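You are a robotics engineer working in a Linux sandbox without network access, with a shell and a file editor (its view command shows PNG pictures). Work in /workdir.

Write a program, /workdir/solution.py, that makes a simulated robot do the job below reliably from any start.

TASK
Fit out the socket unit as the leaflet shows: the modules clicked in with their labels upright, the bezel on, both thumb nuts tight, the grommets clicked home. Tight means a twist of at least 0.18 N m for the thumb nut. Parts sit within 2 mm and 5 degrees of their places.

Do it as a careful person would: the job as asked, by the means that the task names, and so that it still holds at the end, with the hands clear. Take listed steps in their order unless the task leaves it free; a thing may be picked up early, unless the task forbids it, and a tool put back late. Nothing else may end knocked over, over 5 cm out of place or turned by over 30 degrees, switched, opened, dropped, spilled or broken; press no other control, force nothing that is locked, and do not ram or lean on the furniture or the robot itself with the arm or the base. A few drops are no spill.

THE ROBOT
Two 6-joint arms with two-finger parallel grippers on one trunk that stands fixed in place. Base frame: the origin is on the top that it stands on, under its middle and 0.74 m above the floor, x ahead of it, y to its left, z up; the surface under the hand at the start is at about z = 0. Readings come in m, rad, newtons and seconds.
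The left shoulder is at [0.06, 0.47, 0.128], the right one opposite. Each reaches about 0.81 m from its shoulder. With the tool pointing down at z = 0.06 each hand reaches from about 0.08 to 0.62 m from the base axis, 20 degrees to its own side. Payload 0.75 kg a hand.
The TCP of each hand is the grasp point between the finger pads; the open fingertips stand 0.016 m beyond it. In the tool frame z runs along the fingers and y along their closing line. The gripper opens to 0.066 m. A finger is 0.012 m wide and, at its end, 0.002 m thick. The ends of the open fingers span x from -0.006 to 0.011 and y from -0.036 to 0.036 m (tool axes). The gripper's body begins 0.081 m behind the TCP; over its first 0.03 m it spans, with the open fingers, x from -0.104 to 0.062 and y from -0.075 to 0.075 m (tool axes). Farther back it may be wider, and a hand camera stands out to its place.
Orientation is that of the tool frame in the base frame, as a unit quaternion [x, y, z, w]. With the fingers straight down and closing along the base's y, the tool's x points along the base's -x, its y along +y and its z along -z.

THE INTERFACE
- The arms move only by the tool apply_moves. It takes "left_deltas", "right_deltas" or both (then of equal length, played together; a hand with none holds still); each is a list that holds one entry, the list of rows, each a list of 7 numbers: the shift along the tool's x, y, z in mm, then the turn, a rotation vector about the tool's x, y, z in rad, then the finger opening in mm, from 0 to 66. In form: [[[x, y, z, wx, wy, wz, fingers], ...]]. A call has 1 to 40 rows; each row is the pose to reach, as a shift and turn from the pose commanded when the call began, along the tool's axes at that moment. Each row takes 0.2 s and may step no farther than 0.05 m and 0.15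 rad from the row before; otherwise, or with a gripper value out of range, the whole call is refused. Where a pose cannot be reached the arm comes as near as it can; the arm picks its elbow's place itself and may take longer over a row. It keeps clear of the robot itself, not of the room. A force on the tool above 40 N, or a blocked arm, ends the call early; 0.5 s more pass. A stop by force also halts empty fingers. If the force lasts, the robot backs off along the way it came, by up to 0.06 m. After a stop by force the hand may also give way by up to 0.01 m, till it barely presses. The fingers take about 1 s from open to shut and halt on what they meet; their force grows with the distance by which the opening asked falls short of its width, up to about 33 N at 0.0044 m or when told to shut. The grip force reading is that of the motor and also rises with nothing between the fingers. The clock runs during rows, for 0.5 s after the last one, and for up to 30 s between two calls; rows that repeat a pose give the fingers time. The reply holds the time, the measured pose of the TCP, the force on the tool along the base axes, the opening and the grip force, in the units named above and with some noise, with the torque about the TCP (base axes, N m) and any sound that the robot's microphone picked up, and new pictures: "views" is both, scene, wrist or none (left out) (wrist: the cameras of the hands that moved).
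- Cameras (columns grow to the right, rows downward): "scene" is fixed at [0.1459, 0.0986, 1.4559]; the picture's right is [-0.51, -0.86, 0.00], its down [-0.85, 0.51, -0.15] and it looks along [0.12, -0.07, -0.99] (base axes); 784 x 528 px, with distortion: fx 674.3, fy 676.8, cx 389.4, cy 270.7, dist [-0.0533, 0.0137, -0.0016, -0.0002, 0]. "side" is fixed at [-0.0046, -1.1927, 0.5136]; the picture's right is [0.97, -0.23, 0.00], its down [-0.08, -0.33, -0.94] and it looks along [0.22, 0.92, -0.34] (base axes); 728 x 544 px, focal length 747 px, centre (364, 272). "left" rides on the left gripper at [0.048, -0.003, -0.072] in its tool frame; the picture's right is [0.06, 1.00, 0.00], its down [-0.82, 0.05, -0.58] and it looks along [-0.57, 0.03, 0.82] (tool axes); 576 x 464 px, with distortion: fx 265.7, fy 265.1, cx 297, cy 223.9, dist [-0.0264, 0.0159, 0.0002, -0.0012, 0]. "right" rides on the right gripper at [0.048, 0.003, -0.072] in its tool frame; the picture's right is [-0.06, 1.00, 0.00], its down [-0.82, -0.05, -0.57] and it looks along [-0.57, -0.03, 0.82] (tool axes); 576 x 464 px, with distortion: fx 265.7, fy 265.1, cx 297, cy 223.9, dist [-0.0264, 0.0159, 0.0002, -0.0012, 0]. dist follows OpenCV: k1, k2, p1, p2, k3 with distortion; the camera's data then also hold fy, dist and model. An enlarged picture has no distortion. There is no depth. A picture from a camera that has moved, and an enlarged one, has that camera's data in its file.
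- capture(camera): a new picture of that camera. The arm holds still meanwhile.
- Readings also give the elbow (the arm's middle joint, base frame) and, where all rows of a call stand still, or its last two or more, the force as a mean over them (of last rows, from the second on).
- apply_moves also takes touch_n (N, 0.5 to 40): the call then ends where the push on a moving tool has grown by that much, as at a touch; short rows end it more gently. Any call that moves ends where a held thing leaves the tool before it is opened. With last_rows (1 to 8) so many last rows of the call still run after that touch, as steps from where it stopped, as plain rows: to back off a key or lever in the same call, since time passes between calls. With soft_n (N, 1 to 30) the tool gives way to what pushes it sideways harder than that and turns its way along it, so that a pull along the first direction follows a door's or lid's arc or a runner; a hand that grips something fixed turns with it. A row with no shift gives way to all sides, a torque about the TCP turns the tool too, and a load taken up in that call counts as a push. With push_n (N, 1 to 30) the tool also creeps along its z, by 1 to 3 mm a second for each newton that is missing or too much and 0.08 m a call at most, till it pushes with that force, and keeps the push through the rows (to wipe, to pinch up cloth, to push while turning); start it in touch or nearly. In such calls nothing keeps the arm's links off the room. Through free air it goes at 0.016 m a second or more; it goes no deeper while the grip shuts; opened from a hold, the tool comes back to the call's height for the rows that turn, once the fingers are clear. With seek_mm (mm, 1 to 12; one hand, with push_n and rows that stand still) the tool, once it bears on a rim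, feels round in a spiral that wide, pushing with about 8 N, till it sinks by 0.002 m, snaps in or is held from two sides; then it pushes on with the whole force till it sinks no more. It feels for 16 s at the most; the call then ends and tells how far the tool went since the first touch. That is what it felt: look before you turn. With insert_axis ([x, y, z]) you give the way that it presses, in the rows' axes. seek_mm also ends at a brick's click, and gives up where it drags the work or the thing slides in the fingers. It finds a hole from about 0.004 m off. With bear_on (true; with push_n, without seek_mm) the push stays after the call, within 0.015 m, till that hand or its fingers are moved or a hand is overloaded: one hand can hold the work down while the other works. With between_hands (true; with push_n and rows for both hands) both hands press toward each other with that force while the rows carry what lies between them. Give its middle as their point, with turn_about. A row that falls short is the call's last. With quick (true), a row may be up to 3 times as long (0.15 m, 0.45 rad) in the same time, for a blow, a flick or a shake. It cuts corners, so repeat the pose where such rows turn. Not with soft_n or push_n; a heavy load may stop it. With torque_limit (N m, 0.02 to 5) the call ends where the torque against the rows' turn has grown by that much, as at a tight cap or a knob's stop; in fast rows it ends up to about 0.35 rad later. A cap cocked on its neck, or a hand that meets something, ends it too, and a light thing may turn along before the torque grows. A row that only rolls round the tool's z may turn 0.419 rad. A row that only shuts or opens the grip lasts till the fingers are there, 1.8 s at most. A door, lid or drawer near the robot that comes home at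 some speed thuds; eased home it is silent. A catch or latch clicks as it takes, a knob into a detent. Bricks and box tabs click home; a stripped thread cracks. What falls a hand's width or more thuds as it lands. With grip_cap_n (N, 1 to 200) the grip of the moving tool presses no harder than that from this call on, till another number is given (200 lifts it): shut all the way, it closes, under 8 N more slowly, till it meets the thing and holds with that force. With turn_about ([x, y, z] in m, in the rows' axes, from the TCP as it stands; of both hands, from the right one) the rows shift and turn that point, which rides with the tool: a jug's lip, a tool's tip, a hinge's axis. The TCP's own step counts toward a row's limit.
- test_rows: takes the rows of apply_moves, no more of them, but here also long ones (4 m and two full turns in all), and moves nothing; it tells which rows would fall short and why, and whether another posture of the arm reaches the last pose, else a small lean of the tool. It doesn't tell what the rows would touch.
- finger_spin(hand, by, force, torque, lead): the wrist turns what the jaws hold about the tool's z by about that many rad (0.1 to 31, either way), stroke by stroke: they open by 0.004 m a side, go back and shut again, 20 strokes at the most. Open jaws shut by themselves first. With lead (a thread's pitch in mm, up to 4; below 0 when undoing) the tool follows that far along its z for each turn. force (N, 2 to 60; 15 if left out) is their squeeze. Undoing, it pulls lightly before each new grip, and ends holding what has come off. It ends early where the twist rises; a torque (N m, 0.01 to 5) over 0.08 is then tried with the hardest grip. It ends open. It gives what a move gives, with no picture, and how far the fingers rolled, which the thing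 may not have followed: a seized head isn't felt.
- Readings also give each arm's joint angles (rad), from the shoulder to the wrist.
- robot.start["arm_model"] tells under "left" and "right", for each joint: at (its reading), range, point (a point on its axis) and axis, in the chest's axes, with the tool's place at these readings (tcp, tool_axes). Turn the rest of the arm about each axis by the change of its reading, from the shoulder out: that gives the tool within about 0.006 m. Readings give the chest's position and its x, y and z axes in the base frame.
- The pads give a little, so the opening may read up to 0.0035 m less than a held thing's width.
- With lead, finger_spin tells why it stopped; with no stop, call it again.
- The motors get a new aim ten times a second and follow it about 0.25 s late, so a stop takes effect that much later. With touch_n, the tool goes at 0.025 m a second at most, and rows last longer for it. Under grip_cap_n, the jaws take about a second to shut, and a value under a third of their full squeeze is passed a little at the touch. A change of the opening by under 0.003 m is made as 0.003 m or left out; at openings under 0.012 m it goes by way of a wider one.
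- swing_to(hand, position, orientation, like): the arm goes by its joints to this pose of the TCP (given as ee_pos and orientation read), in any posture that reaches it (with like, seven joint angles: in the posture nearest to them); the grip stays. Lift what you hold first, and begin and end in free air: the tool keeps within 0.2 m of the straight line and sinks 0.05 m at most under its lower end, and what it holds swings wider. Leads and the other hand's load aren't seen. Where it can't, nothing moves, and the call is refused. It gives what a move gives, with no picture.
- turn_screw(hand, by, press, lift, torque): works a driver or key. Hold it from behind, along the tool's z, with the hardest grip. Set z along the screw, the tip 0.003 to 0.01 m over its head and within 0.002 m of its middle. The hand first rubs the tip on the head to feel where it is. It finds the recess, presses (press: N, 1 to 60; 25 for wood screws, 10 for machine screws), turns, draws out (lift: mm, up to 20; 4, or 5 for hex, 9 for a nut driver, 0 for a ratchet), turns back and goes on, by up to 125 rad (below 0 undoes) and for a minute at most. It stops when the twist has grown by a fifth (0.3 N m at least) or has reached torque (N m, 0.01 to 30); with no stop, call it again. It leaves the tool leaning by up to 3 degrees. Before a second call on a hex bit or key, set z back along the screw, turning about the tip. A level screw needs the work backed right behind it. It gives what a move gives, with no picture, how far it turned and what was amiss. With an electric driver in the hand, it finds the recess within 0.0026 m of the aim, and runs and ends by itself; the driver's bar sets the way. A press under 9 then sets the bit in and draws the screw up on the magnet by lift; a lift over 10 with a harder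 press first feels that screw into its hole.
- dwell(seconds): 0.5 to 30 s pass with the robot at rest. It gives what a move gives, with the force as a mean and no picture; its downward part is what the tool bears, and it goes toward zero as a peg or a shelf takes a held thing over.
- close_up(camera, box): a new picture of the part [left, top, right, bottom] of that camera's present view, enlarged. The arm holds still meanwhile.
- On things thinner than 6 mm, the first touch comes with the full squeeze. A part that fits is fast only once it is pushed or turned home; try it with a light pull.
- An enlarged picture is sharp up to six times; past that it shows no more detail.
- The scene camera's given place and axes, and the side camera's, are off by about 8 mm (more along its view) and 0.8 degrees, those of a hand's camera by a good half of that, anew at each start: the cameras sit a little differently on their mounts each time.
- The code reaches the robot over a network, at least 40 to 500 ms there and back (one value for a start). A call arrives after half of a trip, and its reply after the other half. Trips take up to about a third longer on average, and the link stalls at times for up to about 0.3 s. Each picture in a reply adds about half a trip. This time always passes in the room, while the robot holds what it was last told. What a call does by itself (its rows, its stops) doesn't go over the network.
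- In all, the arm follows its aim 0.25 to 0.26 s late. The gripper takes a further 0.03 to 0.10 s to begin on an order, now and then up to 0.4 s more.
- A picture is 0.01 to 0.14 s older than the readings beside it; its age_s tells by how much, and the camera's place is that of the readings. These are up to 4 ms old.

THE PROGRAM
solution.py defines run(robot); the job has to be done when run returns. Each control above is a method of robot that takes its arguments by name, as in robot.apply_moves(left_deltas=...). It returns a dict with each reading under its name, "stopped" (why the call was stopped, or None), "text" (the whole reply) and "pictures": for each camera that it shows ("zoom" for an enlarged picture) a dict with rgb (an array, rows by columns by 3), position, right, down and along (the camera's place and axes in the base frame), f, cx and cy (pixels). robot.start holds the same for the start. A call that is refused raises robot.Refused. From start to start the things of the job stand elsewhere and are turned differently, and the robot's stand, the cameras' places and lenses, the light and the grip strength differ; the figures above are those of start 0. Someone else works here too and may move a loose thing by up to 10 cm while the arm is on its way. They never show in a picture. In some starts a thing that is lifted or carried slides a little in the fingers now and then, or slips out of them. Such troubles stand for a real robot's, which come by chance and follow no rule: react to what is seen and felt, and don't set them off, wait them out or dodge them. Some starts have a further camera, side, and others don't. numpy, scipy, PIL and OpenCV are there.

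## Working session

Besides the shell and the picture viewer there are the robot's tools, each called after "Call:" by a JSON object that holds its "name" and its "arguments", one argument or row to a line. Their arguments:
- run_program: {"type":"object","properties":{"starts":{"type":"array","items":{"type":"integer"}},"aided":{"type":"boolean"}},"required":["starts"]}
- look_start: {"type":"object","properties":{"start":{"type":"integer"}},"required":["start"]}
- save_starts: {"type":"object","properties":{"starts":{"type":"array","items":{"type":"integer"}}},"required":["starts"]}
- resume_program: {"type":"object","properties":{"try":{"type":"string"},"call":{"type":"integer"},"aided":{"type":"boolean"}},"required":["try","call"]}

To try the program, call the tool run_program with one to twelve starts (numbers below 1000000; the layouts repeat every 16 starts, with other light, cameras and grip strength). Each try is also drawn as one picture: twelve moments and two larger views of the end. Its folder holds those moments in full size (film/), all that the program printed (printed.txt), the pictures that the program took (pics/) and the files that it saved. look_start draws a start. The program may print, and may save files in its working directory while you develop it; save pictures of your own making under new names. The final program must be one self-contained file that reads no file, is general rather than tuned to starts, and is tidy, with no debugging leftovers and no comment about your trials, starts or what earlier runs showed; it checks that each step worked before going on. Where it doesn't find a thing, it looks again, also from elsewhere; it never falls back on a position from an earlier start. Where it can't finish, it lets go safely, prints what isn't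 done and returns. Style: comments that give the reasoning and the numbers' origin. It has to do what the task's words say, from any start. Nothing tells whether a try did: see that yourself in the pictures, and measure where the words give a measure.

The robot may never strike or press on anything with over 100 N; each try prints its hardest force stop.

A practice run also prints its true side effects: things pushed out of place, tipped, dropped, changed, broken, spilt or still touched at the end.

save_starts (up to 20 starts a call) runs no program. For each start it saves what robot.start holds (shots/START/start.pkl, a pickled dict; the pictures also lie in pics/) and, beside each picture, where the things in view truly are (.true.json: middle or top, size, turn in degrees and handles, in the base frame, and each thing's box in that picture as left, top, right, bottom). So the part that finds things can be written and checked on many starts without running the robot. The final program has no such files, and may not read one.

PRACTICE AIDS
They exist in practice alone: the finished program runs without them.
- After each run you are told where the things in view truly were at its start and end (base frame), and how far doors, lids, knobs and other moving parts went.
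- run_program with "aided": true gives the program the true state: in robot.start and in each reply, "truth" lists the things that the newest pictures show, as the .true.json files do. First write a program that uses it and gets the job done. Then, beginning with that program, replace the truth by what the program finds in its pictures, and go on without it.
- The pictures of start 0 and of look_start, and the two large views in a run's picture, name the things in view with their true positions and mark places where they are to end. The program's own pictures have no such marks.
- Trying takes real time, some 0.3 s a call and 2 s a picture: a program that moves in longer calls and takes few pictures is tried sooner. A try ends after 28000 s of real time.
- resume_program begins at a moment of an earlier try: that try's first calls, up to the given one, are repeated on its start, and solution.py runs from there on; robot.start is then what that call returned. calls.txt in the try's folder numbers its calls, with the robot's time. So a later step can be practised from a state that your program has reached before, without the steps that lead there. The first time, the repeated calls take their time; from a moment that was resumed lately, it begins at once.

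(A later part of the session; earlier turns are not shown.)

View /workdir/tmp/ends.png

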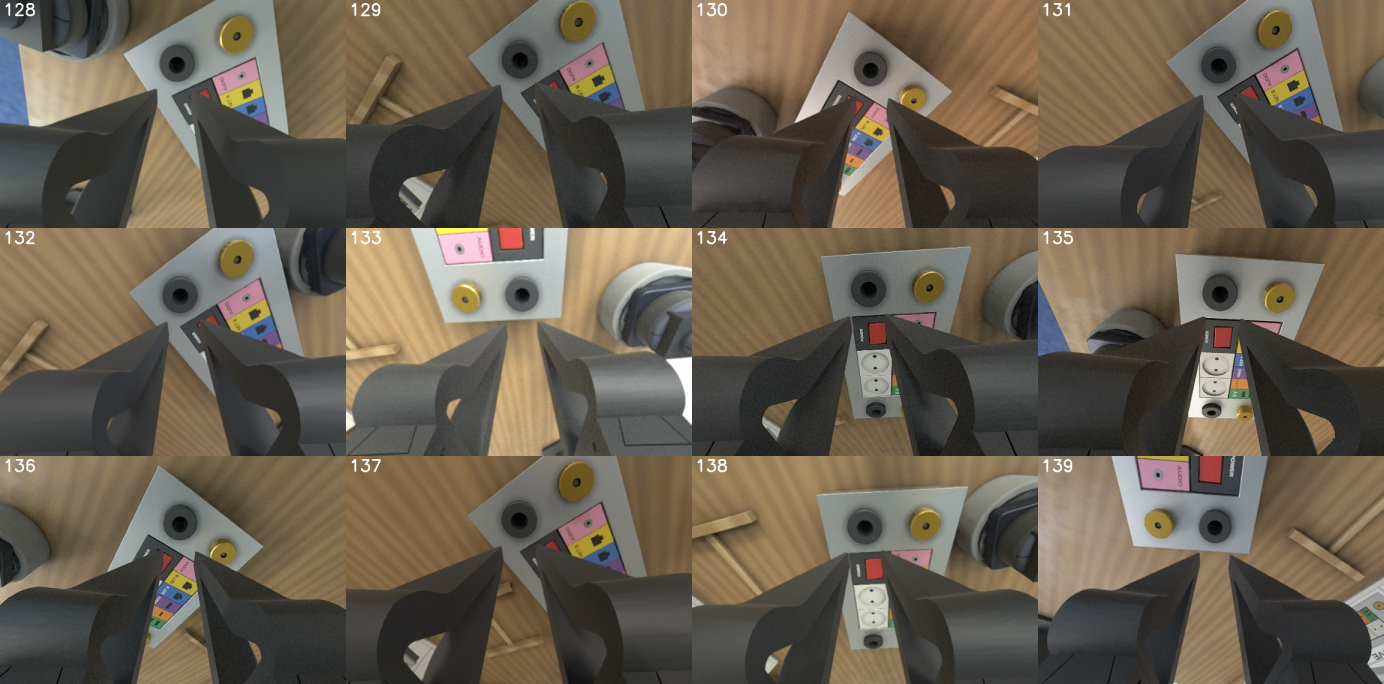

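Call:
{"name": "run_program", "arguments": {
  "starts": [140,141,142,143,144,145,146,147,148,149,150,151]
}}

```text
start 140: the program ran to its end; ended at 2082 s after 1212 calls; force stops 0; side effects: none; picture: runs/054_start140/film.png
truly, at the start (base frame, m): socket unit housing middle [0.194, -0.152, 0.033], turned -103.0 degrees; bezel middle [0.456, -0.09, 0.019], turned -89.0 degrees; mains socket module middle [0.139, 0.244, 0.02], turned -151.0 degrees; mains socket module middle [0.305, 0.076, 0.02], turned -57.0 degrees; switch module middle [0.509, 0.221, 0.02], turned 163.0 degrees; charging module middle [0.15, -0.338, 0.011], turned 88.0 degrees; laptop module middle [0.325, -0.047, 0.011], turned 176.0 degrees; video module middle [0.349, 0.161, 0.011], turned 13.0 degrees; network module middle [0.259, -0.49, 0.011], turned -52.0 degrees; network module middle [0.421, -0.36, 0.011], turned -94.0 degrees; audio module middle [0.387, -0.48, 0.011], turned 159.0 degrees; thumb nut middle [0.34, -0.12, 0.007], turned -96.0 degrees; cable grommet middle [0.322, 0.303, 0.014], turned 84.0 degrees; thumb nut middle [0.433, -0.277, 0.007], turned -117.0 degrees; cable grommet middle [0.19, 0.049, 0.014], turned -48.0 degrees; bezel rest middle [0.456, -0.09, 0.007], turned -89.0 degrees
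truly, at the end (base frame, m): socket unit housing middle [0.194, -0.153, 0.033], turned -103.0 degrees; bezel middle [0.193, -0.153, 0.05], turned -103.0 degrees; mains socket module middle [0.217, -0.158, 0.035], turned -103.0 degrees; mains socket module middle [0.227, -0.113, 0.035], turned -103.0 degrees; switch module middle [0.207, -0.203, 0.035], turned -103.0 degrees; charging module middle [0.184, -0.091, 0.035], turned -103.0 degrees; laptop module middle [0.179, -0.114, 0.035], turned -103.0 degrees; video module middle [0.174, -0.136, 0.035], turned -103.0 degrees; network module middle [0.169, -0.158, 0.035], turned -103.0 degrees; network module middle [0.163, -0.181, 0.035], turned -103.0 degrees; audio module middle [0.158, -0.203, 0.035], turned -103.0 degrees; thumb nut middle [0.186, -0.048, 0.061], turned -90.0 degrees; cable grommet middle [0.242, -0.061, 0.049], turned 33.0 degrees; thumb nut middle [0.141, -0.243, 0.061], turned -130.0 degrees; cable grommet middle [0.197, -0.256, 0.049], turned -57.0 degrees
Trying anew: the second mains module isn't where it was.
Trying anew: the right arm was stopped: stopped in row 4 (right hand): the held thing left the tool; the commanded pose is now the measured one.
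The socket unit is fitted out.

start 141: the program ran to its end; ended at 2059 s after 1124 calls; force stops 0; side effects: none; picture: runs/054_start141/film.png
truly, at the start (base frame, m): socket unit housing middle [0.207, -0.019, 0.033], turned -60.0 degrees; bezel middle [0.434, -0.063, 0.019], turned -87.0 degrees; mains socket module middle [0.398, 0.272, 0.02], turned -3.0 degrees; mains socket module middle [0.142, 0.309, 0.02], turned 79.0 degrees; switch module middle [0.135, 0.185, 0.02], turned -40.0 degrees; charging module middle [0.411, -0.363, 0.011], turned 91.0 degrees; laptop module middle [0.34, -0.317, 0.011], turned -16.0 degrees; video module middle [0.3, 0.182, 0.011], turned 112.0 degrees; network module middle [0.313, -0.238, 0.011], turned 49.0 degrees; network module middle [0.112, -0.204, 0.011], turned -141.0 degrees; audio module middle [0.194, -0.327, 0.011], turned 155.0 degrees; thumb nut middle [0.454, -0.422, 0.007], turned 97.0 degrees; cable grommet middle [0.51, 0.115, 0.014], turned 3.0 degrees; thumb nut middle [0.458, -0.236, 0.007], turned 123.0 degrees; cable grommet middle [0.346, 0.398, 0.014], turned 112.0 degrees; bezel rest middle [0.434, -0.063, 0.007], turned -87.0 degrees
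truly, at the end (base frame, m): socket unit housing middle [0.202, -0.022, 0.033], turned -62.0 degrees; bezel middle [0.202, -0.023, 0.05], turned -62.0 degrees; mains socket module middle [0.223, -0.011, 0.035], turned -62.0 degrees; mains socket module middle [0.202, 0.03, 0.035], turned 118.0 degrees; switch module middle [0.245, -0.052, 0.035], turned -62.0 degrees; charging module middle [0.155, 0.018, 0.035], turned -62.0 degrees; laptop module middle [0.166, -0.002, 0.035], turned -62.0 degrees; video module middle [0.176, -0.023, 0.035], turned -62.0 degrees; network module middle [0.187, -0.043, 0.035], turned -62.0 degrees; network module middle [0.198, -0.063, 0.035], turned -62.0 degrees; audio module middle [0.208, -0.084, 0.035], turned -62.0 degrees; thumb nut middle [0.222, -0.125, 0.061], turned 29.0 degrees; cable grommet middle [0.179, 0.079, 0.049], turned -114.0 degrees; thumb nut middle [0.128, 0.052, 0.061], turned 148.0 degrees; cable grommet middle [0.272, -0.098, 0.049], turned 14.0 degrees
Trying anew: something has been moved.
Trying anew: the second thumb nut has caught on its way in.
Trying anew: the second thumb nut met the rim of its place.
Trying anew: the second thumb nut met the rim of its place.
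The socket unit is fitted out.

start 142: the program ran to its end; ended at 2333 s after 1159 calls; force stops 2, the hardest at 41 N; side effects: none; picture: runs/054_start142/film.png
truly, at the start (base frame, m): socket unit housing middle [0.129, 0.07, 0.033], turned -90.0 degrees; bezel middle [0.336, -0.047, 0.019], turned -92.0 degrees; mains socket module middle [0.52, 0.244, 0.02], turned -46.0 degrees; mains socket module middle [0.255, 0.374, 0.02], turned 8.0 degrees; switch module middle [0.364, 0.201, 0.02], turned -3.0 degrees; charging module middle [0.131, -0.199, 0.011], turned -126.0 degrees; laptop module middle [0.452, -0.187, 0.011], turned -170.0 degrees; video module middle [0.435, 0.225, 0.011], turned -162.0 degrees; network module middle [0.35, -0.241, 0.011], turned 132.0 degrees; network module middle [0.235, -0.228, 0.011], turned 13.0 degrees; audio module middle [0.307, -0.328, 0.011], turned -43.0 degrees; thumb nut middle [0.138, -0.335, 0.007], turned -106.0 degrees; cable grommet middle [0.253, 0.153, 0.014], turned -54.0 degrees; thumb nut middle [0.092, -0.105, 0.007], turned -128.0 degrees; cable grommet middle [0.251, 0.226, 0.014], turned -101.0 degrees; bezel rest middle [0.336, -0.047, 0.007], turned -92.0 degrees
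truly, at the end (base frame, m): socket unit housing middle [0.129, 0.069, 0.033], turned -90.0 degrees; bezel middle [0.129, 0.069, 0.05], turned -91.0 degrees; mains socket module middle [0.153, 0.069, 0.035], turned -91.0 degrees; mains socket module middle [0.153, 0.115, 0.035], turned -90.0 degrees; switch module middle [0.152, 0.023, 0.035], turned -90.0 degrees; charging module middle [0.106, 0.127, 0.035], turned -90.0 degrees; laptop module middle [0.106, 0.104, 0.035], turned -90.0 degrees; video module middle [0.106, 0.081, 0.035], turned -90.0 degrees; network module middle [0.106, 0.058, 0.035], turned -90.0 degrees; network module middle [0.106, 0.035, 0.035], turned -91.0 degrees; audio module middle [0.105, 0.012, 0.035], turned -90.0 degrees; thumb nut middle [0.099, 0.17, 0.061], turned 124.0 degrees; cable grommet middle [0.155, -0.031, 0.049], turned -110.0 degrees; thumb nut middle [0.098, -0.03, 0.061], turned 180.0 degrees; cable grommet middle [0.156, 0.169, 0.049], turned -106.0 degrees
The socket unit is fitted out.

start 143: the program ran to its end; ended at 2137 s after 1150 calls; force stops 1, the hardest at 40 N; side effects: none; picture: runs/054_start143/film.png
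truly, at the start (base frame, m): socket unit housing middle [0.175, 0.0, 0.033], turned -90.0 degrees; bezel middle [0.343, 0.025, 0.019], turned -98.0 degrees; mains socket module middle [0.038, 0.175, 0.02], turned 151.0 degrees; mains socket module middle [0.219, 0.311, 0.02], turned 94.0 degrees; switch module middle [0.382, 0.273, 0.02], turned 157.0 degrees; charging module middle [0.314, -0.269, 0.011], turned 22.0 degrees; laptop module middle [0.38, -0.191, 0.011], turned 157.0 degrees; video module middle [0.286, 0.297, 0.011], turned -161.0 degrees; network module middle [0.076, -0.337, 0.011], turned -69.0 degrees; network module middle [0.231, -0.352, 0.011], turned 138.0 degrees; audio module middle [0.144, -0.243, 0.011], turned -100.0 degrees; thumb nut middle [0.077, -0.104, 0.007], turned -77.0 degrees; cable grommet middle [0.213, 0.223, 0.014], turned -112.0 degrees; thumb nut middle [0.41, -0.273, 0.007], turned -17.0 degrees; cable grommet middle [0.424, 0.373, 0.014], turned 114.0 degrees; bezel rest middle [0.343, 0.025, 0.007], turned -98.0 degrees
truly, at the end (base frame, m): socket unit housing middle [0.175, 0.0, 0.033], turned -90.0 degrees; bezel middle [0.174, 0.001, 0.05], turned -90.0 degrees; mains socket module middle [0.199, 0.046, 0.035], turned 90.0 degrees; mains socket module middle [0.199, 0.0, 0.035], turned 90.0 degrees; switch module middle [0.199, -0.046, 0.035], turned -90.0 degrees; charging module middle [0.151, 0.057, 0.035], turned -90.0 degrees; laptop module middle [0.152, 0.034, 0.035], turned -90.0 degrees; video module middle [0.152, 0.011, 0.035], turned -90.0 degrees; network module middle [0.152, -0.012, 0.035], turned -90.0 degrees; network module middle [0.152, -0.035, 0.035], turned -90.0 degrees; audio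 module middle [0.152, -0.058, 0.035], turned -90.0 degrees; thumb nut middle [0.144, 0.1, 0.061], turned 146.0 degrees; cable grommet middle [0.201, 0.1, 0.049], turned -118.0 degrees; thumb nut middle [0.144, -0.1, 0.061], turned -10.0 degrees; cable grommet middle [0.201, -0.1, 0.049], turned 46.0 degrees; trunking carton middle [0.57, -0.43, 0.055], turned -88.0 degrees
Trying anew: the left arm fell short of its goal.
Trying anew: the first thumb nut met the rim of its place.
The socket unit is fitted out.

start 144: the program ran to its end; ended at 2099 s after 1076 calls; force stops 1, the hardest at 42 N; side effects: none; picture: runs/054_start144/film.png
truly, at the start (base frame, m): socket unit housing middle [0.206, -0.048, 0.033], turned 140.0 degrees; bezel middle [0.458, 0.002, 0.019], turned -80.0 degrees; mains socket module middle [0.275, 0.257, 0.02], turned -133.0 degrees; mains socket module middle [0.38, 0.399, 0.02], turned -103.0 degrees; switch module middle [0.354, 0.246, 0.02], turned 59.0 degrees; charging module middle [0.387, -0.336, 0.011], turned -89.0 degrees; laptop module middle [0.476, -0.189, 0.011], turned 85.0 degrees; video module middle [0.458, 0.206, 0.011], turned -99.0 degrees; network module middle [0.241, -0.355, 0.011], turned 166.0 degrees; network module middle [0.248, -0.265, 0.011], turned -1.0 degrees; audio module middle [0.463, -0.319, 0.011], turned -67.0 degrees; thumb nut middle [0.127, -0.274, 0.007], turned 79.0 degrees; cable grommet middle [0.527, 0.295, 0.014], turned -19.0 degrees; thumb nut middle [0.42, -0.388, 0.007], turned 173.0 degrees; cable grommet middle [0.294, 0.121, 0.014], turned 79.0 degrees; bezel rest middle [0.458, 0.002, 0.007], turned -80.0 degrees
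truly, at the end (base frame, m): socket unit housing middle [0.206, -0.049, 0.033], turned 140.0 degrees; bezel middle [0.206, -0.049, 0.05], turned 140.0 degrees; mains socket module middle [0.226, -0.097, 0.035], turned 140.0 degrees; mains socket module middle [0.191, -0.067, 0.035], turned 140.0 degrees; switch module middle [0.156, -0.037, 0.035], turned 140.0 degrees; charging module middle [0.265, -0.068, 0.035], turned 140.0 degrees; laptop module middle [0.248, -0.053, 0.035], turned 140.0 degrees; video module middle [0.23, -0.038, 0.035], turned 140.0 degrees; network module middle [0.212, -0.024, 0.035], turned 140.0 degrees; network module middle [0.195, -0.009, 0.035], turned 140.0 degrees; audio module middle [0.177, 0.006, 0.035], turned 140.0 degrees; thumb nut middle [0.302, -0.09, 0.061], turned 13.0 degrees; cable grommet middle [0.266, -0.133, 0.049], turned -96.0 degrees; thumb nut middle [0.15, 0.039, 0.061], turned 154.0 degrees; cable grommet middle [0.113, -0.004, 0.049], turned 71.0 degrees
Trying anew: the right arm was stopped: stopped in row 5 (right hand): the held thing left the tool; the commanded pose is now the measured one.
Trying anew: the left arm was stopped: stopped in row 1 (left hand): the force on the tool passed its limit at 42 N (the readings are from after the stop); the commanded pose is now the measured one.
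The socket unit is fitted out.

start 145: the program ran to its end; ended at 2179 s after 1093 calls; force stops 0; side effects: none; picture: runs/054_start145/film.png
truly, at the start (base frame, m): socket unit housing middle [0.235, -0.08, 0.033], turned -88.0 degrees; bezel middle [0.46, -0.16, 0.019], turned -79.0 degrees; mains socket module middle [0.368, 0.058, 0.02], turned 4.0 degrees; mains socket module middle [0.225, 0.126, 0.02], turned 81.0 degrees; switch module middle [0.34, 0.282, 0.02], turned -88.0 degrees; charging module middle [0.366, -0.526, 0.011], turned -54.0 degrees; laptop module middle [0.213, -0.351, 0.011], turned -91.0 degrees; video module middle [0.431, 0.142, 0.011], turned -37.0 degrees; network module middle [0.285, -0.279, 0.011], turned 37.0 degrees; network module middle [0.47, -0.47, 0.011], turned 169.0 degrees; audio module middle [0.098, -0.239, 0.011], turned 37.0 degrees; thumb nut middle [0.421, -0.351, 0.007], turned -179.0 degrees; cable grommet middle [0.454, 0.052, 0.014], turned 45.0 degrees; thumb nut middle [0.404, -0.449, 0.007], turned 90.0 degrees; cable grommet middle [0.541, 0.091, 0.014], turned 140.0 degrees; module carton middle [0.675, 0.33, 0.055], turned -93.0 degrees
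truly, at the end (base frame, m): socket unit housing middle [0.235, -0.08, 0.033], turned -88.0 degrees; bezel middle [0.235, -0.08, 0.05], turned -88.0 degrees; mains socket module middle [0.258, -0.079, 0.035], turned 92.0 degrees; mains socket module middle [0.257, -0.033, 0.035], turned 92.0 degrees; switch module middle [0.26, -0.125, 0.035], turned -88.0 degrees; charging module middle [0.21, -0.023, 0.035], turned -88.0 degrees; laptop module middle [0.21, -0.046, 0.035], turned -88.0 degrees; video module middle [0.211, -0.069, 0.035], turned -88.0 degrees; network module middle [0.212, -0.092, 0.035], turned -88.0 degrees; network module middle [0.212, -0.115, 0.035], turned -88.0 degrees; audio module middle [0.213, -0.138, 0.035], turned -88.0 degrees; thumb nut middle [0.201, 0.019, 0.061], turned 146.0 degrees; cable grommet middle [0.264, -0.179, 0.049], turned 56.0 degrees; thumb nut middle [0.207, -0.181, 0.061], turned 130.0 degrees; cable grommet middle [0.258, 0.021, 0.049], turned 110.0 degrees
Trying anew: the second mains module isn't where it was.
The socket unit is fitted out.

start 146: the program ran to its end; ended at 2057 s after 1102 calls; force stops 0; side effects: none; picture: runs/054_start146/film.png
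truly, at the start (base frame, m): socket unit housing middle [0.164, 0.053, 0.033], turned 76.0 degrees; bezel middle [0.424, 0.091, 0.019], turned -93.0 degrees; mains socket module middle [0.47, 0.398, 0.02], turned -162.0 degrees; mains socket module middle [0.115, 0.269, 0.02], turned -70.0 degrees; switch module middle [0.343, 0.307, 0.02], turned -9.0 degrees; charging module middle [0.368, -0.133, 0.011], turned 59.0 degrees; laptop module middle [0.283, -0.128, 0.011], turned -156.0 degrees; video module middle [0.323, 0.383, 0.011], turned 155.0 degrees; network module middle [0.368, -0.232, 0.011], turned 144.0 degrees; network module middle [0.091, -0.287, 0.011], turned -86.0 degrees; audio module middle [0.089, -0.13, 0.011], turned 22.0 degrees; thumb nut middle [0.281, -0.266, 0.007], turned 41.0 degrees; cable grommet middle [0.493, 0.284, 0.014], turned -70.0 degrees; thumb nut middle [0.337, -0.336, 0.007], turned -133.0 degrees; cable grommet middle [0.273, 0.3, 0.014], turned -32.0 degrees; bezel rest middle [0.424, 0.091, 0.007], turned -93.0 degrees
truly, at the end (base frame, m): socket unit housing middle [0.163, 0.054, 0.033], turned 76.0 degrees; bezel middle [0.164, 0.054, 0.05], turned 76.0 degrees; mains socket module middle [0.141, 0.06, 0.035], turned 76.0 degrees; mains socket module middle [0.13, 0.015, 0.035], turned -104.0 degrees; switch module middle [0.152, 0.104, 0.035], turned 76.0 degrees; charging module middle [0.173, -0.008, 0.035], turned 76.0 degrees; laptop module middle [0.178, 0.015, 0.035], turned 76.0 degrees; video module middle [0.184, 0.037, 0.035], turned 76.0 degrees; network module middle [0.189, 0.059, 0.035], turned 76.0 degrees; network module middle [0.195, 0.082, 0.035], turned 76.0 degrees; audio module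 middle [0.2, 0.104, 0.035], turned 76.0 degrees; thumb nut middle [0.217, 0.144, 0.061], turned 47.0 degrees; cable grommet middle [0.162, 0.157, 0.049], turned -175.0 degrees; thumb nut middle [0.17, -0.051, 0.061], turned -108.0 degrees; cable grommet middle [0.114, -0.037, 0.049], turned -68.0 degrees
The socket unit is fitted out.

start 147: the program ran to its end; ended at 1958 s after 1068 calls; force stops 0; side effects: none; picture: runs/054_start147/film.png
truly, at the start (base frame, m): socket unit housing middle [0.176, -0.069, 0.033], turned -88.0 degrees; bezel middle [0.443, 0.035, 0.019], turned -82.0 degrees; mains socket module middle [0.377, 0.245, 0.02], turned 48.0 degrees; mains socket module middle [0.133, 0.144, 0.02], turned 52.0 degrees; switch module middle [0.204, 0.386, 0.02], turned -108.0 degrees; charging module middle [0.472, -0.408, 0.011], turned -67.0 degrees; laptop module middle [0.402, -0.168, 0.011], turned 78.0 degrees; video module middle [0.136, 0.256, 0.011], turned 6.0 degrees; network module middle [0.485, -0.242, 0.011], turned 99.0 degrees; network module middle [0.374, -0.31, 0.011], turned 103.0 degrees; audio module middle [0.273, -0.367, 0.011], turned -167.0 degrees; thumb nut middle [0.328, -0.148, 0.007], turned -82.0 degrees; cable grommet middle [0.295, 0.135, 0.014], turned 7.0 degrees; thumb nut middle [0.337, -0.222, 0.007], turned -56.0 degrees; cable grommet middle [0.511, 0.336, 0.014], turned -96.0 degrees; bezel rest middle [0.443, 0.035, 0.007], turned -82.0 degrees
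truly, at the end (base frame, m): socket unit housing middle [0.176, -0.069, 0.033], turned -88.0 degrees; bezel middle [0.175, -0.068, 0.05], turned -88.0 degrees; mains socket module middle [0.199, -0.068, 0.035], turned 92.0 degrees; mains socket module middle [0.198, -0.022, 0.035], turned 92.0 degrees; switch module middle [0.201, -0.114, 0.035], turned -88.0 degrees; charging module middle [0.15, -0.012, 0.035], turned -88.0 degrees; laptop module middle [0.151, -0.035, 0.035], turned -88.0 degrees; video module middle [0.152, -0.058, 0.035], turned -88.0 degrees; network module middle [0.153, -0.081, 0.035], turned -88.0 degrees; network module middle [0.154, -0.104, 0.035], turned -88.0 degrees; audio module middle [0.154, -0.127, 0.035], turned -88.0 degrees; thumb nut middle [0.141, 0.03, 0.061], turned -75.0 degrees; cable grommet middle [0.205, -0.168, 0.049], turned 17.0 degrees; thumb nut middle [0.148, -0.17, 0.061], turned -94.0 degrees; cable grommet middle [0.198, 0.032, 0.049], turned -164.0 degrees
The socket unit is fitted out.

start 148: the program ran to its end; ended at 1896 s after 1074 calls; force stops 0; side effects: none; picture: runs/054_start148/film.png
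truly, at the start (base frame, m): socket unit housing middle [0.128, 0.05, 0.033], turned -90.0 degrees; bezel middle [0.406, -0.023, 0.019], turned -83.0 degrees; mains socket module middle [0.056, 0.238, 0.02], turned 152.0 degrees; mains socket module middle [0.244, 0.346, 0.02], turned -175.0 degrees; switch module middle [0.474, 0.185, 0.02], turned 71.0 degrees; charging module middle [0.28, -0.159, 0.011], turned 87.0 degrees; laptop module middle [0.428, -0.401, 0.011], turned 109.0 degrees; video module middle [0.358, 0.208, 0.011], turned -2.0 degrees; network module middle [0.159, -0.325, 0.011], turned -152.0 degrees; network module middle [0.273, 0.049, 0.011], turned 90.0 degrees; audio module middle [0.318, -0.259, 0.011], turned -51.0 degrees; thumb nut middle [0.466, -0.264, 0.007], turned -158.0 degrees; cable grommet middle [0.443, 0.365, 0.014], turned -153.0 degrees; thumb nut middle [0.175, -0.131, 0.007], turned -161.0 degrees; cable grommet middle [0.366, 0.269, 0.014], turned -97.0 degrees; bezel rest middle [0.406, -0.023, 0.007], turned -83.0 degrees
truly, at the end (base frame, m): socket unit housing middle [0.128, 0.05, 0.033], turned -90.0 degrees; bezel middle [0.128, 0.049, 0.05], turned -90.0 degrees; mains socket module middle [0.151, 0.096, 0.035], turned 90.0 degrees; mains socket module middle [0.152, 0.05, 0.035], turned 90.0 degrees; switch module middle [0.152, 0.004, 0.035], turned -90.0 degrees; charging module middle [0.104, 0.107, 0.035], turned -90.0 degrees; laptop module middle [0.104, 0.084, 0.035], turned -90.0 degrees; video module middle [0.105, 0.061, 0.035], turned -90.0 degrees; network module middle [0.105, 0.038, 0.035], turned -89.0 degrees; network module middle [0.105, 0.015, 0.035], turned -90.0 degrees; audio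 module middle [0.105, -0.008, 0.035], turned -90.0 degrees; thumb nut middle [0.098, -0.05, 0.061], turned 23.0 degrees; cable grommet middle [0.153, 0.15, 0.049], turned 146.0 degrees; thumb nut middle [0.096, 0.15, 0.061], turned 6.0 degrees; cable grommet middle [0.155, -0.05, 0.049], turned -164.0 degrees
The socket unit is fitted out.

start 149: the program ran to its end; ended at 1729 s after 1052 calls; force stops 0; side effects: none; picture: runs/054_start149/film.png
truly, at the start (base frame, m): socket unit housing middle [0.171, -0.148, 0.033], turned 85.0 degrees; bezel middle [0.456, -0.051, 0.019], turned -89.0 degrees; mains socket module middle [0.462, 0.365, 0.02], turned 78.0 degrees; mains socket module middle [0.227, 0.238, 0.02], turned -173.0 degrees; switch module middle [0.207, 0.084, 0.02], turned -44.0 degrees; charging module middle [0.301, -0.266, 0.011], turned 26.0 degrees; laptop module middle [0.174, -0.351, 0.011], turned -137.0 degrees; video module middle [0.451, 0.183, 0.011], turned 171.0 degrees; network module middle [0.55, -0.228, 0.011], turned -53.0 degrees; network module middle [0.318, -0.156, 0.011], turned -144.0 degrees; audio module middle [0.309, -0.021, 0.011], turned 100.0 degrees; thumb nut middle [0.352, -0.42, 0.007], turned -24.0 degrees; cable grommet middle [0.316, 0.039, 0.014], turned 52.0 degrees; thumb nut middle [0.51, -0.307, 0.007], turned -19.0 degrees; cable grommet middle [0.294, 0.125, 0.014], turned -3.0 degrees; bezel rest middle [0.456, -0.051, 0.007], turned -89.0 degrees
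truly, at the end (base frame, m): socket unit housing middle [0.171, -0.148, 0.033], turned 85.0 degrees; bezel middle [0.171, -0.148, 0.05], turned 85.0 degrees; mains socket module middle [0.147, -0.146, 0.035], turned -95.0 degrees; mains socket module middle [0.144, -0.192, 0.035], turned -95.0 degrees; switch module middle [0.151, -0.1, 0.035], turned 86.0 degrees; charging module middle [0.19, -0.207, 0.035], turned 85.0 degrees; laptop module middle [0.192, -0.184, 0.035], turned 85.0 degrees; video module middle [0.193, -0.161, 0.035], turned 85.0 degrees; network module middle [0.195, -0.138, 0.035], turned 85.0 degrees; network module middle [0.197, -0.115, 0.035], turned 86.0 degrees; audio module middle [0.199, -0.092, 0.035], turned 85.0 degrees; thumb nut middle [0.194, -0.25, 0.061], turned -30.0 degrees; cable grommet middle [0.153, -0.046, 0.049], turned 13.0 degrees; thumb nut middle [0.21, -0.051, 0.061], turned -14.0 degrees; cable grommet middle [0.137, -0.245, 0.049], turned -10.0 degrees
Trying anew: the fingers missed the first mains module.
The socket unit is fitted out.

start 150: the program ran to its end; ended at 1878 s after 1151 calls; force stops 0; side effects: none; picture: runs/054_start150/film.png
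truly, at the start (base frame, m): socket unit housing middle [0.195, 0.004, 0.033], turned -109.0 degrees; bezel middle [0.428, 0.083, 0.019], turned -92.0 degrees; mains socket module middle [0.2, 0.31, 0.02], turned -124.0 degrees; mains socket module middle [0.291, 0.321, 0.02], turned -24.0 degrees; switch module middle [0.289, 0.209, 0.02], turned 120.0 degrees; charging module middle [0.149, -0.316, 0.011], turned -72.0 degrees; laptop module middle [0.177, -0.215, 0.011], turned -116.0 degrees; video module middle [0.048, 0.119, 0.011], turned 104.0 degrees; network module middle [0.369, -0.122, 0.011], turned 61.0 degrees; network module middle [0.31, -0.326, 0.011], turned -142.0 degrees; audio module middle [0.49, -0.099, 0.011], turned -84.0 degrees; thumb nut middle [0.251, -0.186, 0.007], turned 72.0 degrees; cable grommet middle [0.395, 0.261, 0.014], turned -150.0 degrees; thumb nut middle [0.375, -0.226, 0.007], turned 137.0 degrees; cable grommet middle [0.29, 0.459, 0.014], turned 29.0 degrees; bezel rest middle [0.428, 0.083, 0.007], turned -92.0 degrees
truly, at the end (base frame, m): socket unit housing middle [0.195, 0.004, 0.033], turned -109.0 degrees; bezel middle [0.195, 0.003, 0.05], turned -109.0 degrees; mains socket module middle [0.217, -0.004, 0.035], turned -109.0 degrees; mains socket module middle [0.232, 0.04, 0.035], turned -109.0 degrees; switch module middle [0.201, -0.047, 0.035], turned -110.0 degrees; charging module middle [0.191, 0.066, 0.035], turned -109.0 degrees; laptop module middle [0.184, 0.044, 0.035], turned -109.0 degrees; video module middle [0.176, 0.023, 0.035], turned -109.0 degrees; network module middle [0.169, 0.001, 0.035], turned -110.0 degrees; network module middle [0.161, -0.021, 0.035], turned -109.0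 degrees; audio module middle [0.153, -0.043, 0.035], turned -109.0 degrees; thumb nut middle [0.132, -0.08, 0.061], turned 63.0 degrees; cable grommet middle [0.252, 0.09, 0.049], turned -160.0 degrees; thumb nut middle [0.199, 0.109, 0.061], turned 173.0 degrees; cable grommet middle [0.186, -0.099, 0.049], turned -59.0 degrees
Trying anew: the laptop module isn't where it was.
The socket unit is fitted out.

start 151: the program ran to its end; ended at 2055 s after 1164 calls; force stops 0; side effects: none; picture: runs/054_start151/film.png
truly, at the start (base frame, m): socket unit housing middle [0.147, 0.015, 0.033], turned 97.0 degrees; bezel middle [0.421, 0.04, 0.019], turned -87.0 degrees; mains socket module middle [0.332, 0.367, 0.02], turned 9.0 degrees; mains socket module middle [0.374, 0.273, 0.02], turned -129.0 degrees; switch module middle [0.236, 0.227, 0.02], turned -135.0 degrees; charging module middle [0.177, -0.257, 0.011], turned 67.0 degrees; laptop module middle [0.279, -0.06, 0.011], turned 34.0 degrees; video module middle [0.41, 0.398, 0.011], turned 19.0 degrees; network module middle [0.242, -0.328, 0.011], turned 96.0 degrees; network module middle [0.319, -0.246, 0.011], turned 81.0 degrees; audio module middle [0.393, -0.344, 0.011], turned -175.0 degrees; thumb nut middle [0.074, -0.171, 0.007], turned 62.0 degrees; cable grommet middle [0.12, 0.238, 0.014], turned -99.0 degrees; thumb nut middle [0.344, -0.131, 0.007], turned -105.0 degrees; cable grommet middle [0.137, 0.3, 0.014], turned 142.0 degrees; bezel rest middle [0.421, 0.04, 0.007], turned -87.0 degrees
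truly, at the end (base frame, m): socket unit housing middle [0.147, 0.015, 0.033], turned 97.0 degrees; bezel middle [0.148, 0.014, 0.05], turned 97.0 degrees; mains socket module middle [0.13, -0.034, 0.035], turned -83.0 degrees; mains socket module middle [0.124, 0.012, 0.035], turned 97.0 degrees; switch module middle [0.118, 0.057, 0.035], turned 97.0 degrees; charging module middle [0.178, -0.039, 0.035], turned 97.0 degrees; laptop module middle [0.175, -0.016, 0.035], turned 97.0 degrees; video module middle [0.172, 0.007, 0.035], turned 97.0 degrees; network module middle [0.169, 0.029, 0.035], turned 97.0 degrees; network module middle [0.166, 0.052, 0.035], turned 97.0 degrees; audio module middle [0.163, 0.075, 0.035], turned 97.0 degrees; thumb nut middle [0.165, 0.118, 0.061], turned -22.0 degrees; cable grommet middle [0.134, -0.088, 0.049], turned 35.0 degrees; thumb nut middle [0.191, -0.08, 0.061], turned -105.0 degrees; cable grommet middle [0.108, 0.111, 0.049], turned 118.0 degrees
Trying anew: the left arm was stopped: stopped in row 4 (left hand): the held thing left the tool; the commanded pose is now the measured one.
The socket unit is fitted out.
```

```bash
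cd /workdir && cmp solution.py tmp/solution_053.py && cmp solution.py runs/054_start151/solution.py && echo same; sed -n 1,45p solution.py; grep -n -E "open\(|pickle|truth|aided|import " solution.py; cat src/b_see.py src/f_cal.py <(sed -n 135,261p src/e_parts.py) | grep -E '#|"""' | sed 's/^ *//' | cut -c1-150
```

```text
same
"""Fits out the socket unit: nine modules, the bezel, two thumb nuts and two grommets, in the leaflet's order.

Things are found by laying their measured shapes on the pictures' edges and colours. The hands are
first calibrated on the housing. Each part is then measured from close by, taken (and, if it lies on
its side or out of reach, set down and taken anew), led to its place by pictures that show both it
and the housing, and clicked or screwed home. A step that fails raises Mishap, and the part is seen
to afresh from wherever it then is. Lengths are in metres, unless a name or a comment says otherwise.
"""
import collections
import contextlib
import copy
import functools
import itertools
import math
import operator
import re

import cv2
import numpy as np
from scipy.spatial import ConvexHull
from scipy.spatial.transform import Rotation

MM = 1e-3
DEG = np.pi / 180
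X, Y, Z = np.eye(3)
RANDOM = np.random.default_rng(0)


# ---------------------------------------------------------------- poses (4 x 4, metres)

def turn(vector):
    """The pose that only turns, by a rotation vector."""
    T = np.eye(4)
    T[:3, :3] = Rotation.from_rotvec(vector).as_matrix()
    return T


def shift(x, y=None, z=None):
    """The pose that only shifts, by a vector or by three numbers."""
    T = np.eye(4)
    T[:3, 3] = x if y is None else (x, y, z)
    return T


def inv(T):
9:import collections
10:import contextlib
11:import copy
12:import functools
13:import itertools
14:import math
15:import operator
16:import re
18:import cv2
19:import numpy as np
20:from scipy.spatial import ConvexHull
21:from scipy.spatial.transform import Rotation
# ---------------------------------------------------------------- pictures
"""One picture, with the best known pose of its camera and the solids that block its sight."""
self.centre = np.array([picture["cx"], picture["cy"]], float) - 0.5     # to pixel middles
"""Pixels a metre at that point."""
"""How many pixels inside the picture points lie."""
"""Which points no solid hides; the solids count as smaller by slack."""
"""Whether a solid may hide anything within a radius of a point."""
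"""Which points of a shape at pose T aren't hidden by the shape itself."""
"""Which points lie in the picture, and behind nothing else."""
"""The part within a radius of a point, shrunk to at most that many pixels a metre."""
"""Logarithmic brightness, so that an edge is as strong in shade as in light."""
"""Edge points in the picture: place, unit normal and half of the stretch that each stands for."""
"""The four strongest edges across each edge point: offsets (px) and strengths (0 to 1)."""
# Most of a profile crosses no edge, so its lower slopes tell the picture's grain.
"""A fitted pose, how many edge points it shows, the share of them that was found, and what they tell."""
"""Lay the shape's edges on those of the pictures, from a pose that is about right.
"""
# Bevels and blur bias whole edges alike, so many points tell little more than 30.
"""Fit a shape that has probably stayed at T; starts are other poses from which to try.
"""
"""A covariance from standard deviations in mm and degrees, along the axes of a frame."""
"""For eight directions, how clearly each pixel lies on or beside an edge that faces that way."""
# Colours as log(red / green) and log(blue / green), measured on the parts; light hardly changes them.
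WOOD = np.array([96, 74, 46.5])     # the table's red, green and blue in a usual picture
"""How well each pixel has one of the HUES, or is any "grey", "dark", "light" or "glossy" dark (0 to 1)."""
# Glare washes out about half of a colour; a washed-out plastic mustn't be mixed up with the table.
# The mean tone is about 4.0 on a module's body, 4.35 on the housing and 4.9 on the bezel.
"""Try each pose at every shift within a radius; gives (score, pose) for each, the best first.
"""
# The shift in the picture is taken as a shift across the table.
"""How sure a fit is (0 to 1): the colours tell what it is, the edges whether it lies exactly so."""
"""The share of a shape's first coloured faces that is seen to have that colour."""
"""32 points that lie that far outside the outline of some points in a picture."""
"""The scene camera. Its given pose is off by some 8 mm and 0.8 degrees, which `fix` makes good."""
# Each camera has its own cast and brightness; the table's wood, which all see at first, evens them out.
"""What the whole picture would take in now."""
"""A new picture: the whole one, or the enlarged part that holds these points."""
# ---------------------------------------------------------------- room to move
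# The robot's own stand, measured in its pictures: the foot and the leaning pole, and the arms' bases.
"""How high a point has to be, over each millimetre of the table, to keep clear of all obstacles."""
MARGINS = (2, 3, 7, 12, 24)     # mm: at a pinch; for fingertips, fingers, the hand's body; with room to spare
self.wall = left - 0.02     # for the middle of an upper arm
"""All in millimetres; ranks tell which of the margins to keep."""
"""For each pose, the least height (m) to spare under points that ride with it."""
"""Points over the table, each lifted by the height of what stands under it."""
"""Points all over the hand (opening in mm), and which of the margins each has to keep."""
"""Whether joint angles keep clear of the limits, of the wall, of a stretched elbow and of a straight wrist."""
# ---------------------------------------------------------------- calibration
# What the robot's description leads one to expect of six joint offsets and of the camera's mount.
"""Of so many random postures whose camera looks at a point, those that the arm can take."""
# The fingers hide the picture's lower part, so the point is put above its middle.
"""Postures from which pictures of the housing tell the most about the arm's errors."""
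q = lookouts(arm, housing[:3, 3], relief, 2500, 0.82)       # from lower down, bevels falsify its edges
# How the housing seems to move with each error, in units of what a picture resolves.
own = np.tile(0.03 * np.eye(6)[[0, 1, 5]], (len(q), 1, 1))      # its place and heading are unknown too
"""The housing in a hand's picture, as a fit in the camera's frame, or None.
"""
"""Joint offsets and camera mounts under which all sightings agree on one level housing.
"""
floor = doubt([0.3] * 3, [0.5, 0.5, 0.12])      # bevels make it seem to tilt towards the camera
if not face:        # never by the switch's rocker
# Lying on a side, it rests on the cap's edge and the body's foot, 3 degrees from level.
kind.same += [T @ shift(0, 0, -14 * MM) @ turn(X * np.pi) for T in kind.same]       # both faces are alike
# It lies at 75 degrees; laid down at 88, which takes a smaller turn from upside down, it tips there.
# The mirror images of the cable holes are solid, which tells its two ends apart.
# Only the long rails (21 mm) can be held. Its rest is 14 mm high, and its lowest millimetre is bevelled.
# Where it has fallen onto something flat, the fingertips have to make do with half of its thickness.
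"""A 420 x 297 mm sheet that leans back on a stand; the origin is under the middle of its lower edge."""
shape.prisms = [carry(lean, slab(420, 15, -60, 0, 0, y)) for y in range(7, 300, 15)]     # a ramp in steps
# The fingers pass the switch's rocker, which mustn't be pressed, by 4 mm on either side.
"""One thing of the job: where it is known to be, and where it belongs in the housing's frame."""
self.pose = None            # None while it has to be looked for
self.last = None            # where it was when it got lost
self.lift = None            # once it has been put into its place: how far it stands over its seat
self.watched = False        # whether the scene camera has seen it where it is
self.known = False          # whether it is known just how it lies, and which way round
self.tried = collections.Counter()      # for an arm and a grasp, what their failures add to their cost
"""Whether it could lie there; if not, what was seen is one of the other things.
"""
"""Points that enclose it with a margin, for an enlarged picture."""
"""The parts in the order of the leaflet's steps; every label is to be on the side of the big bays."""
```

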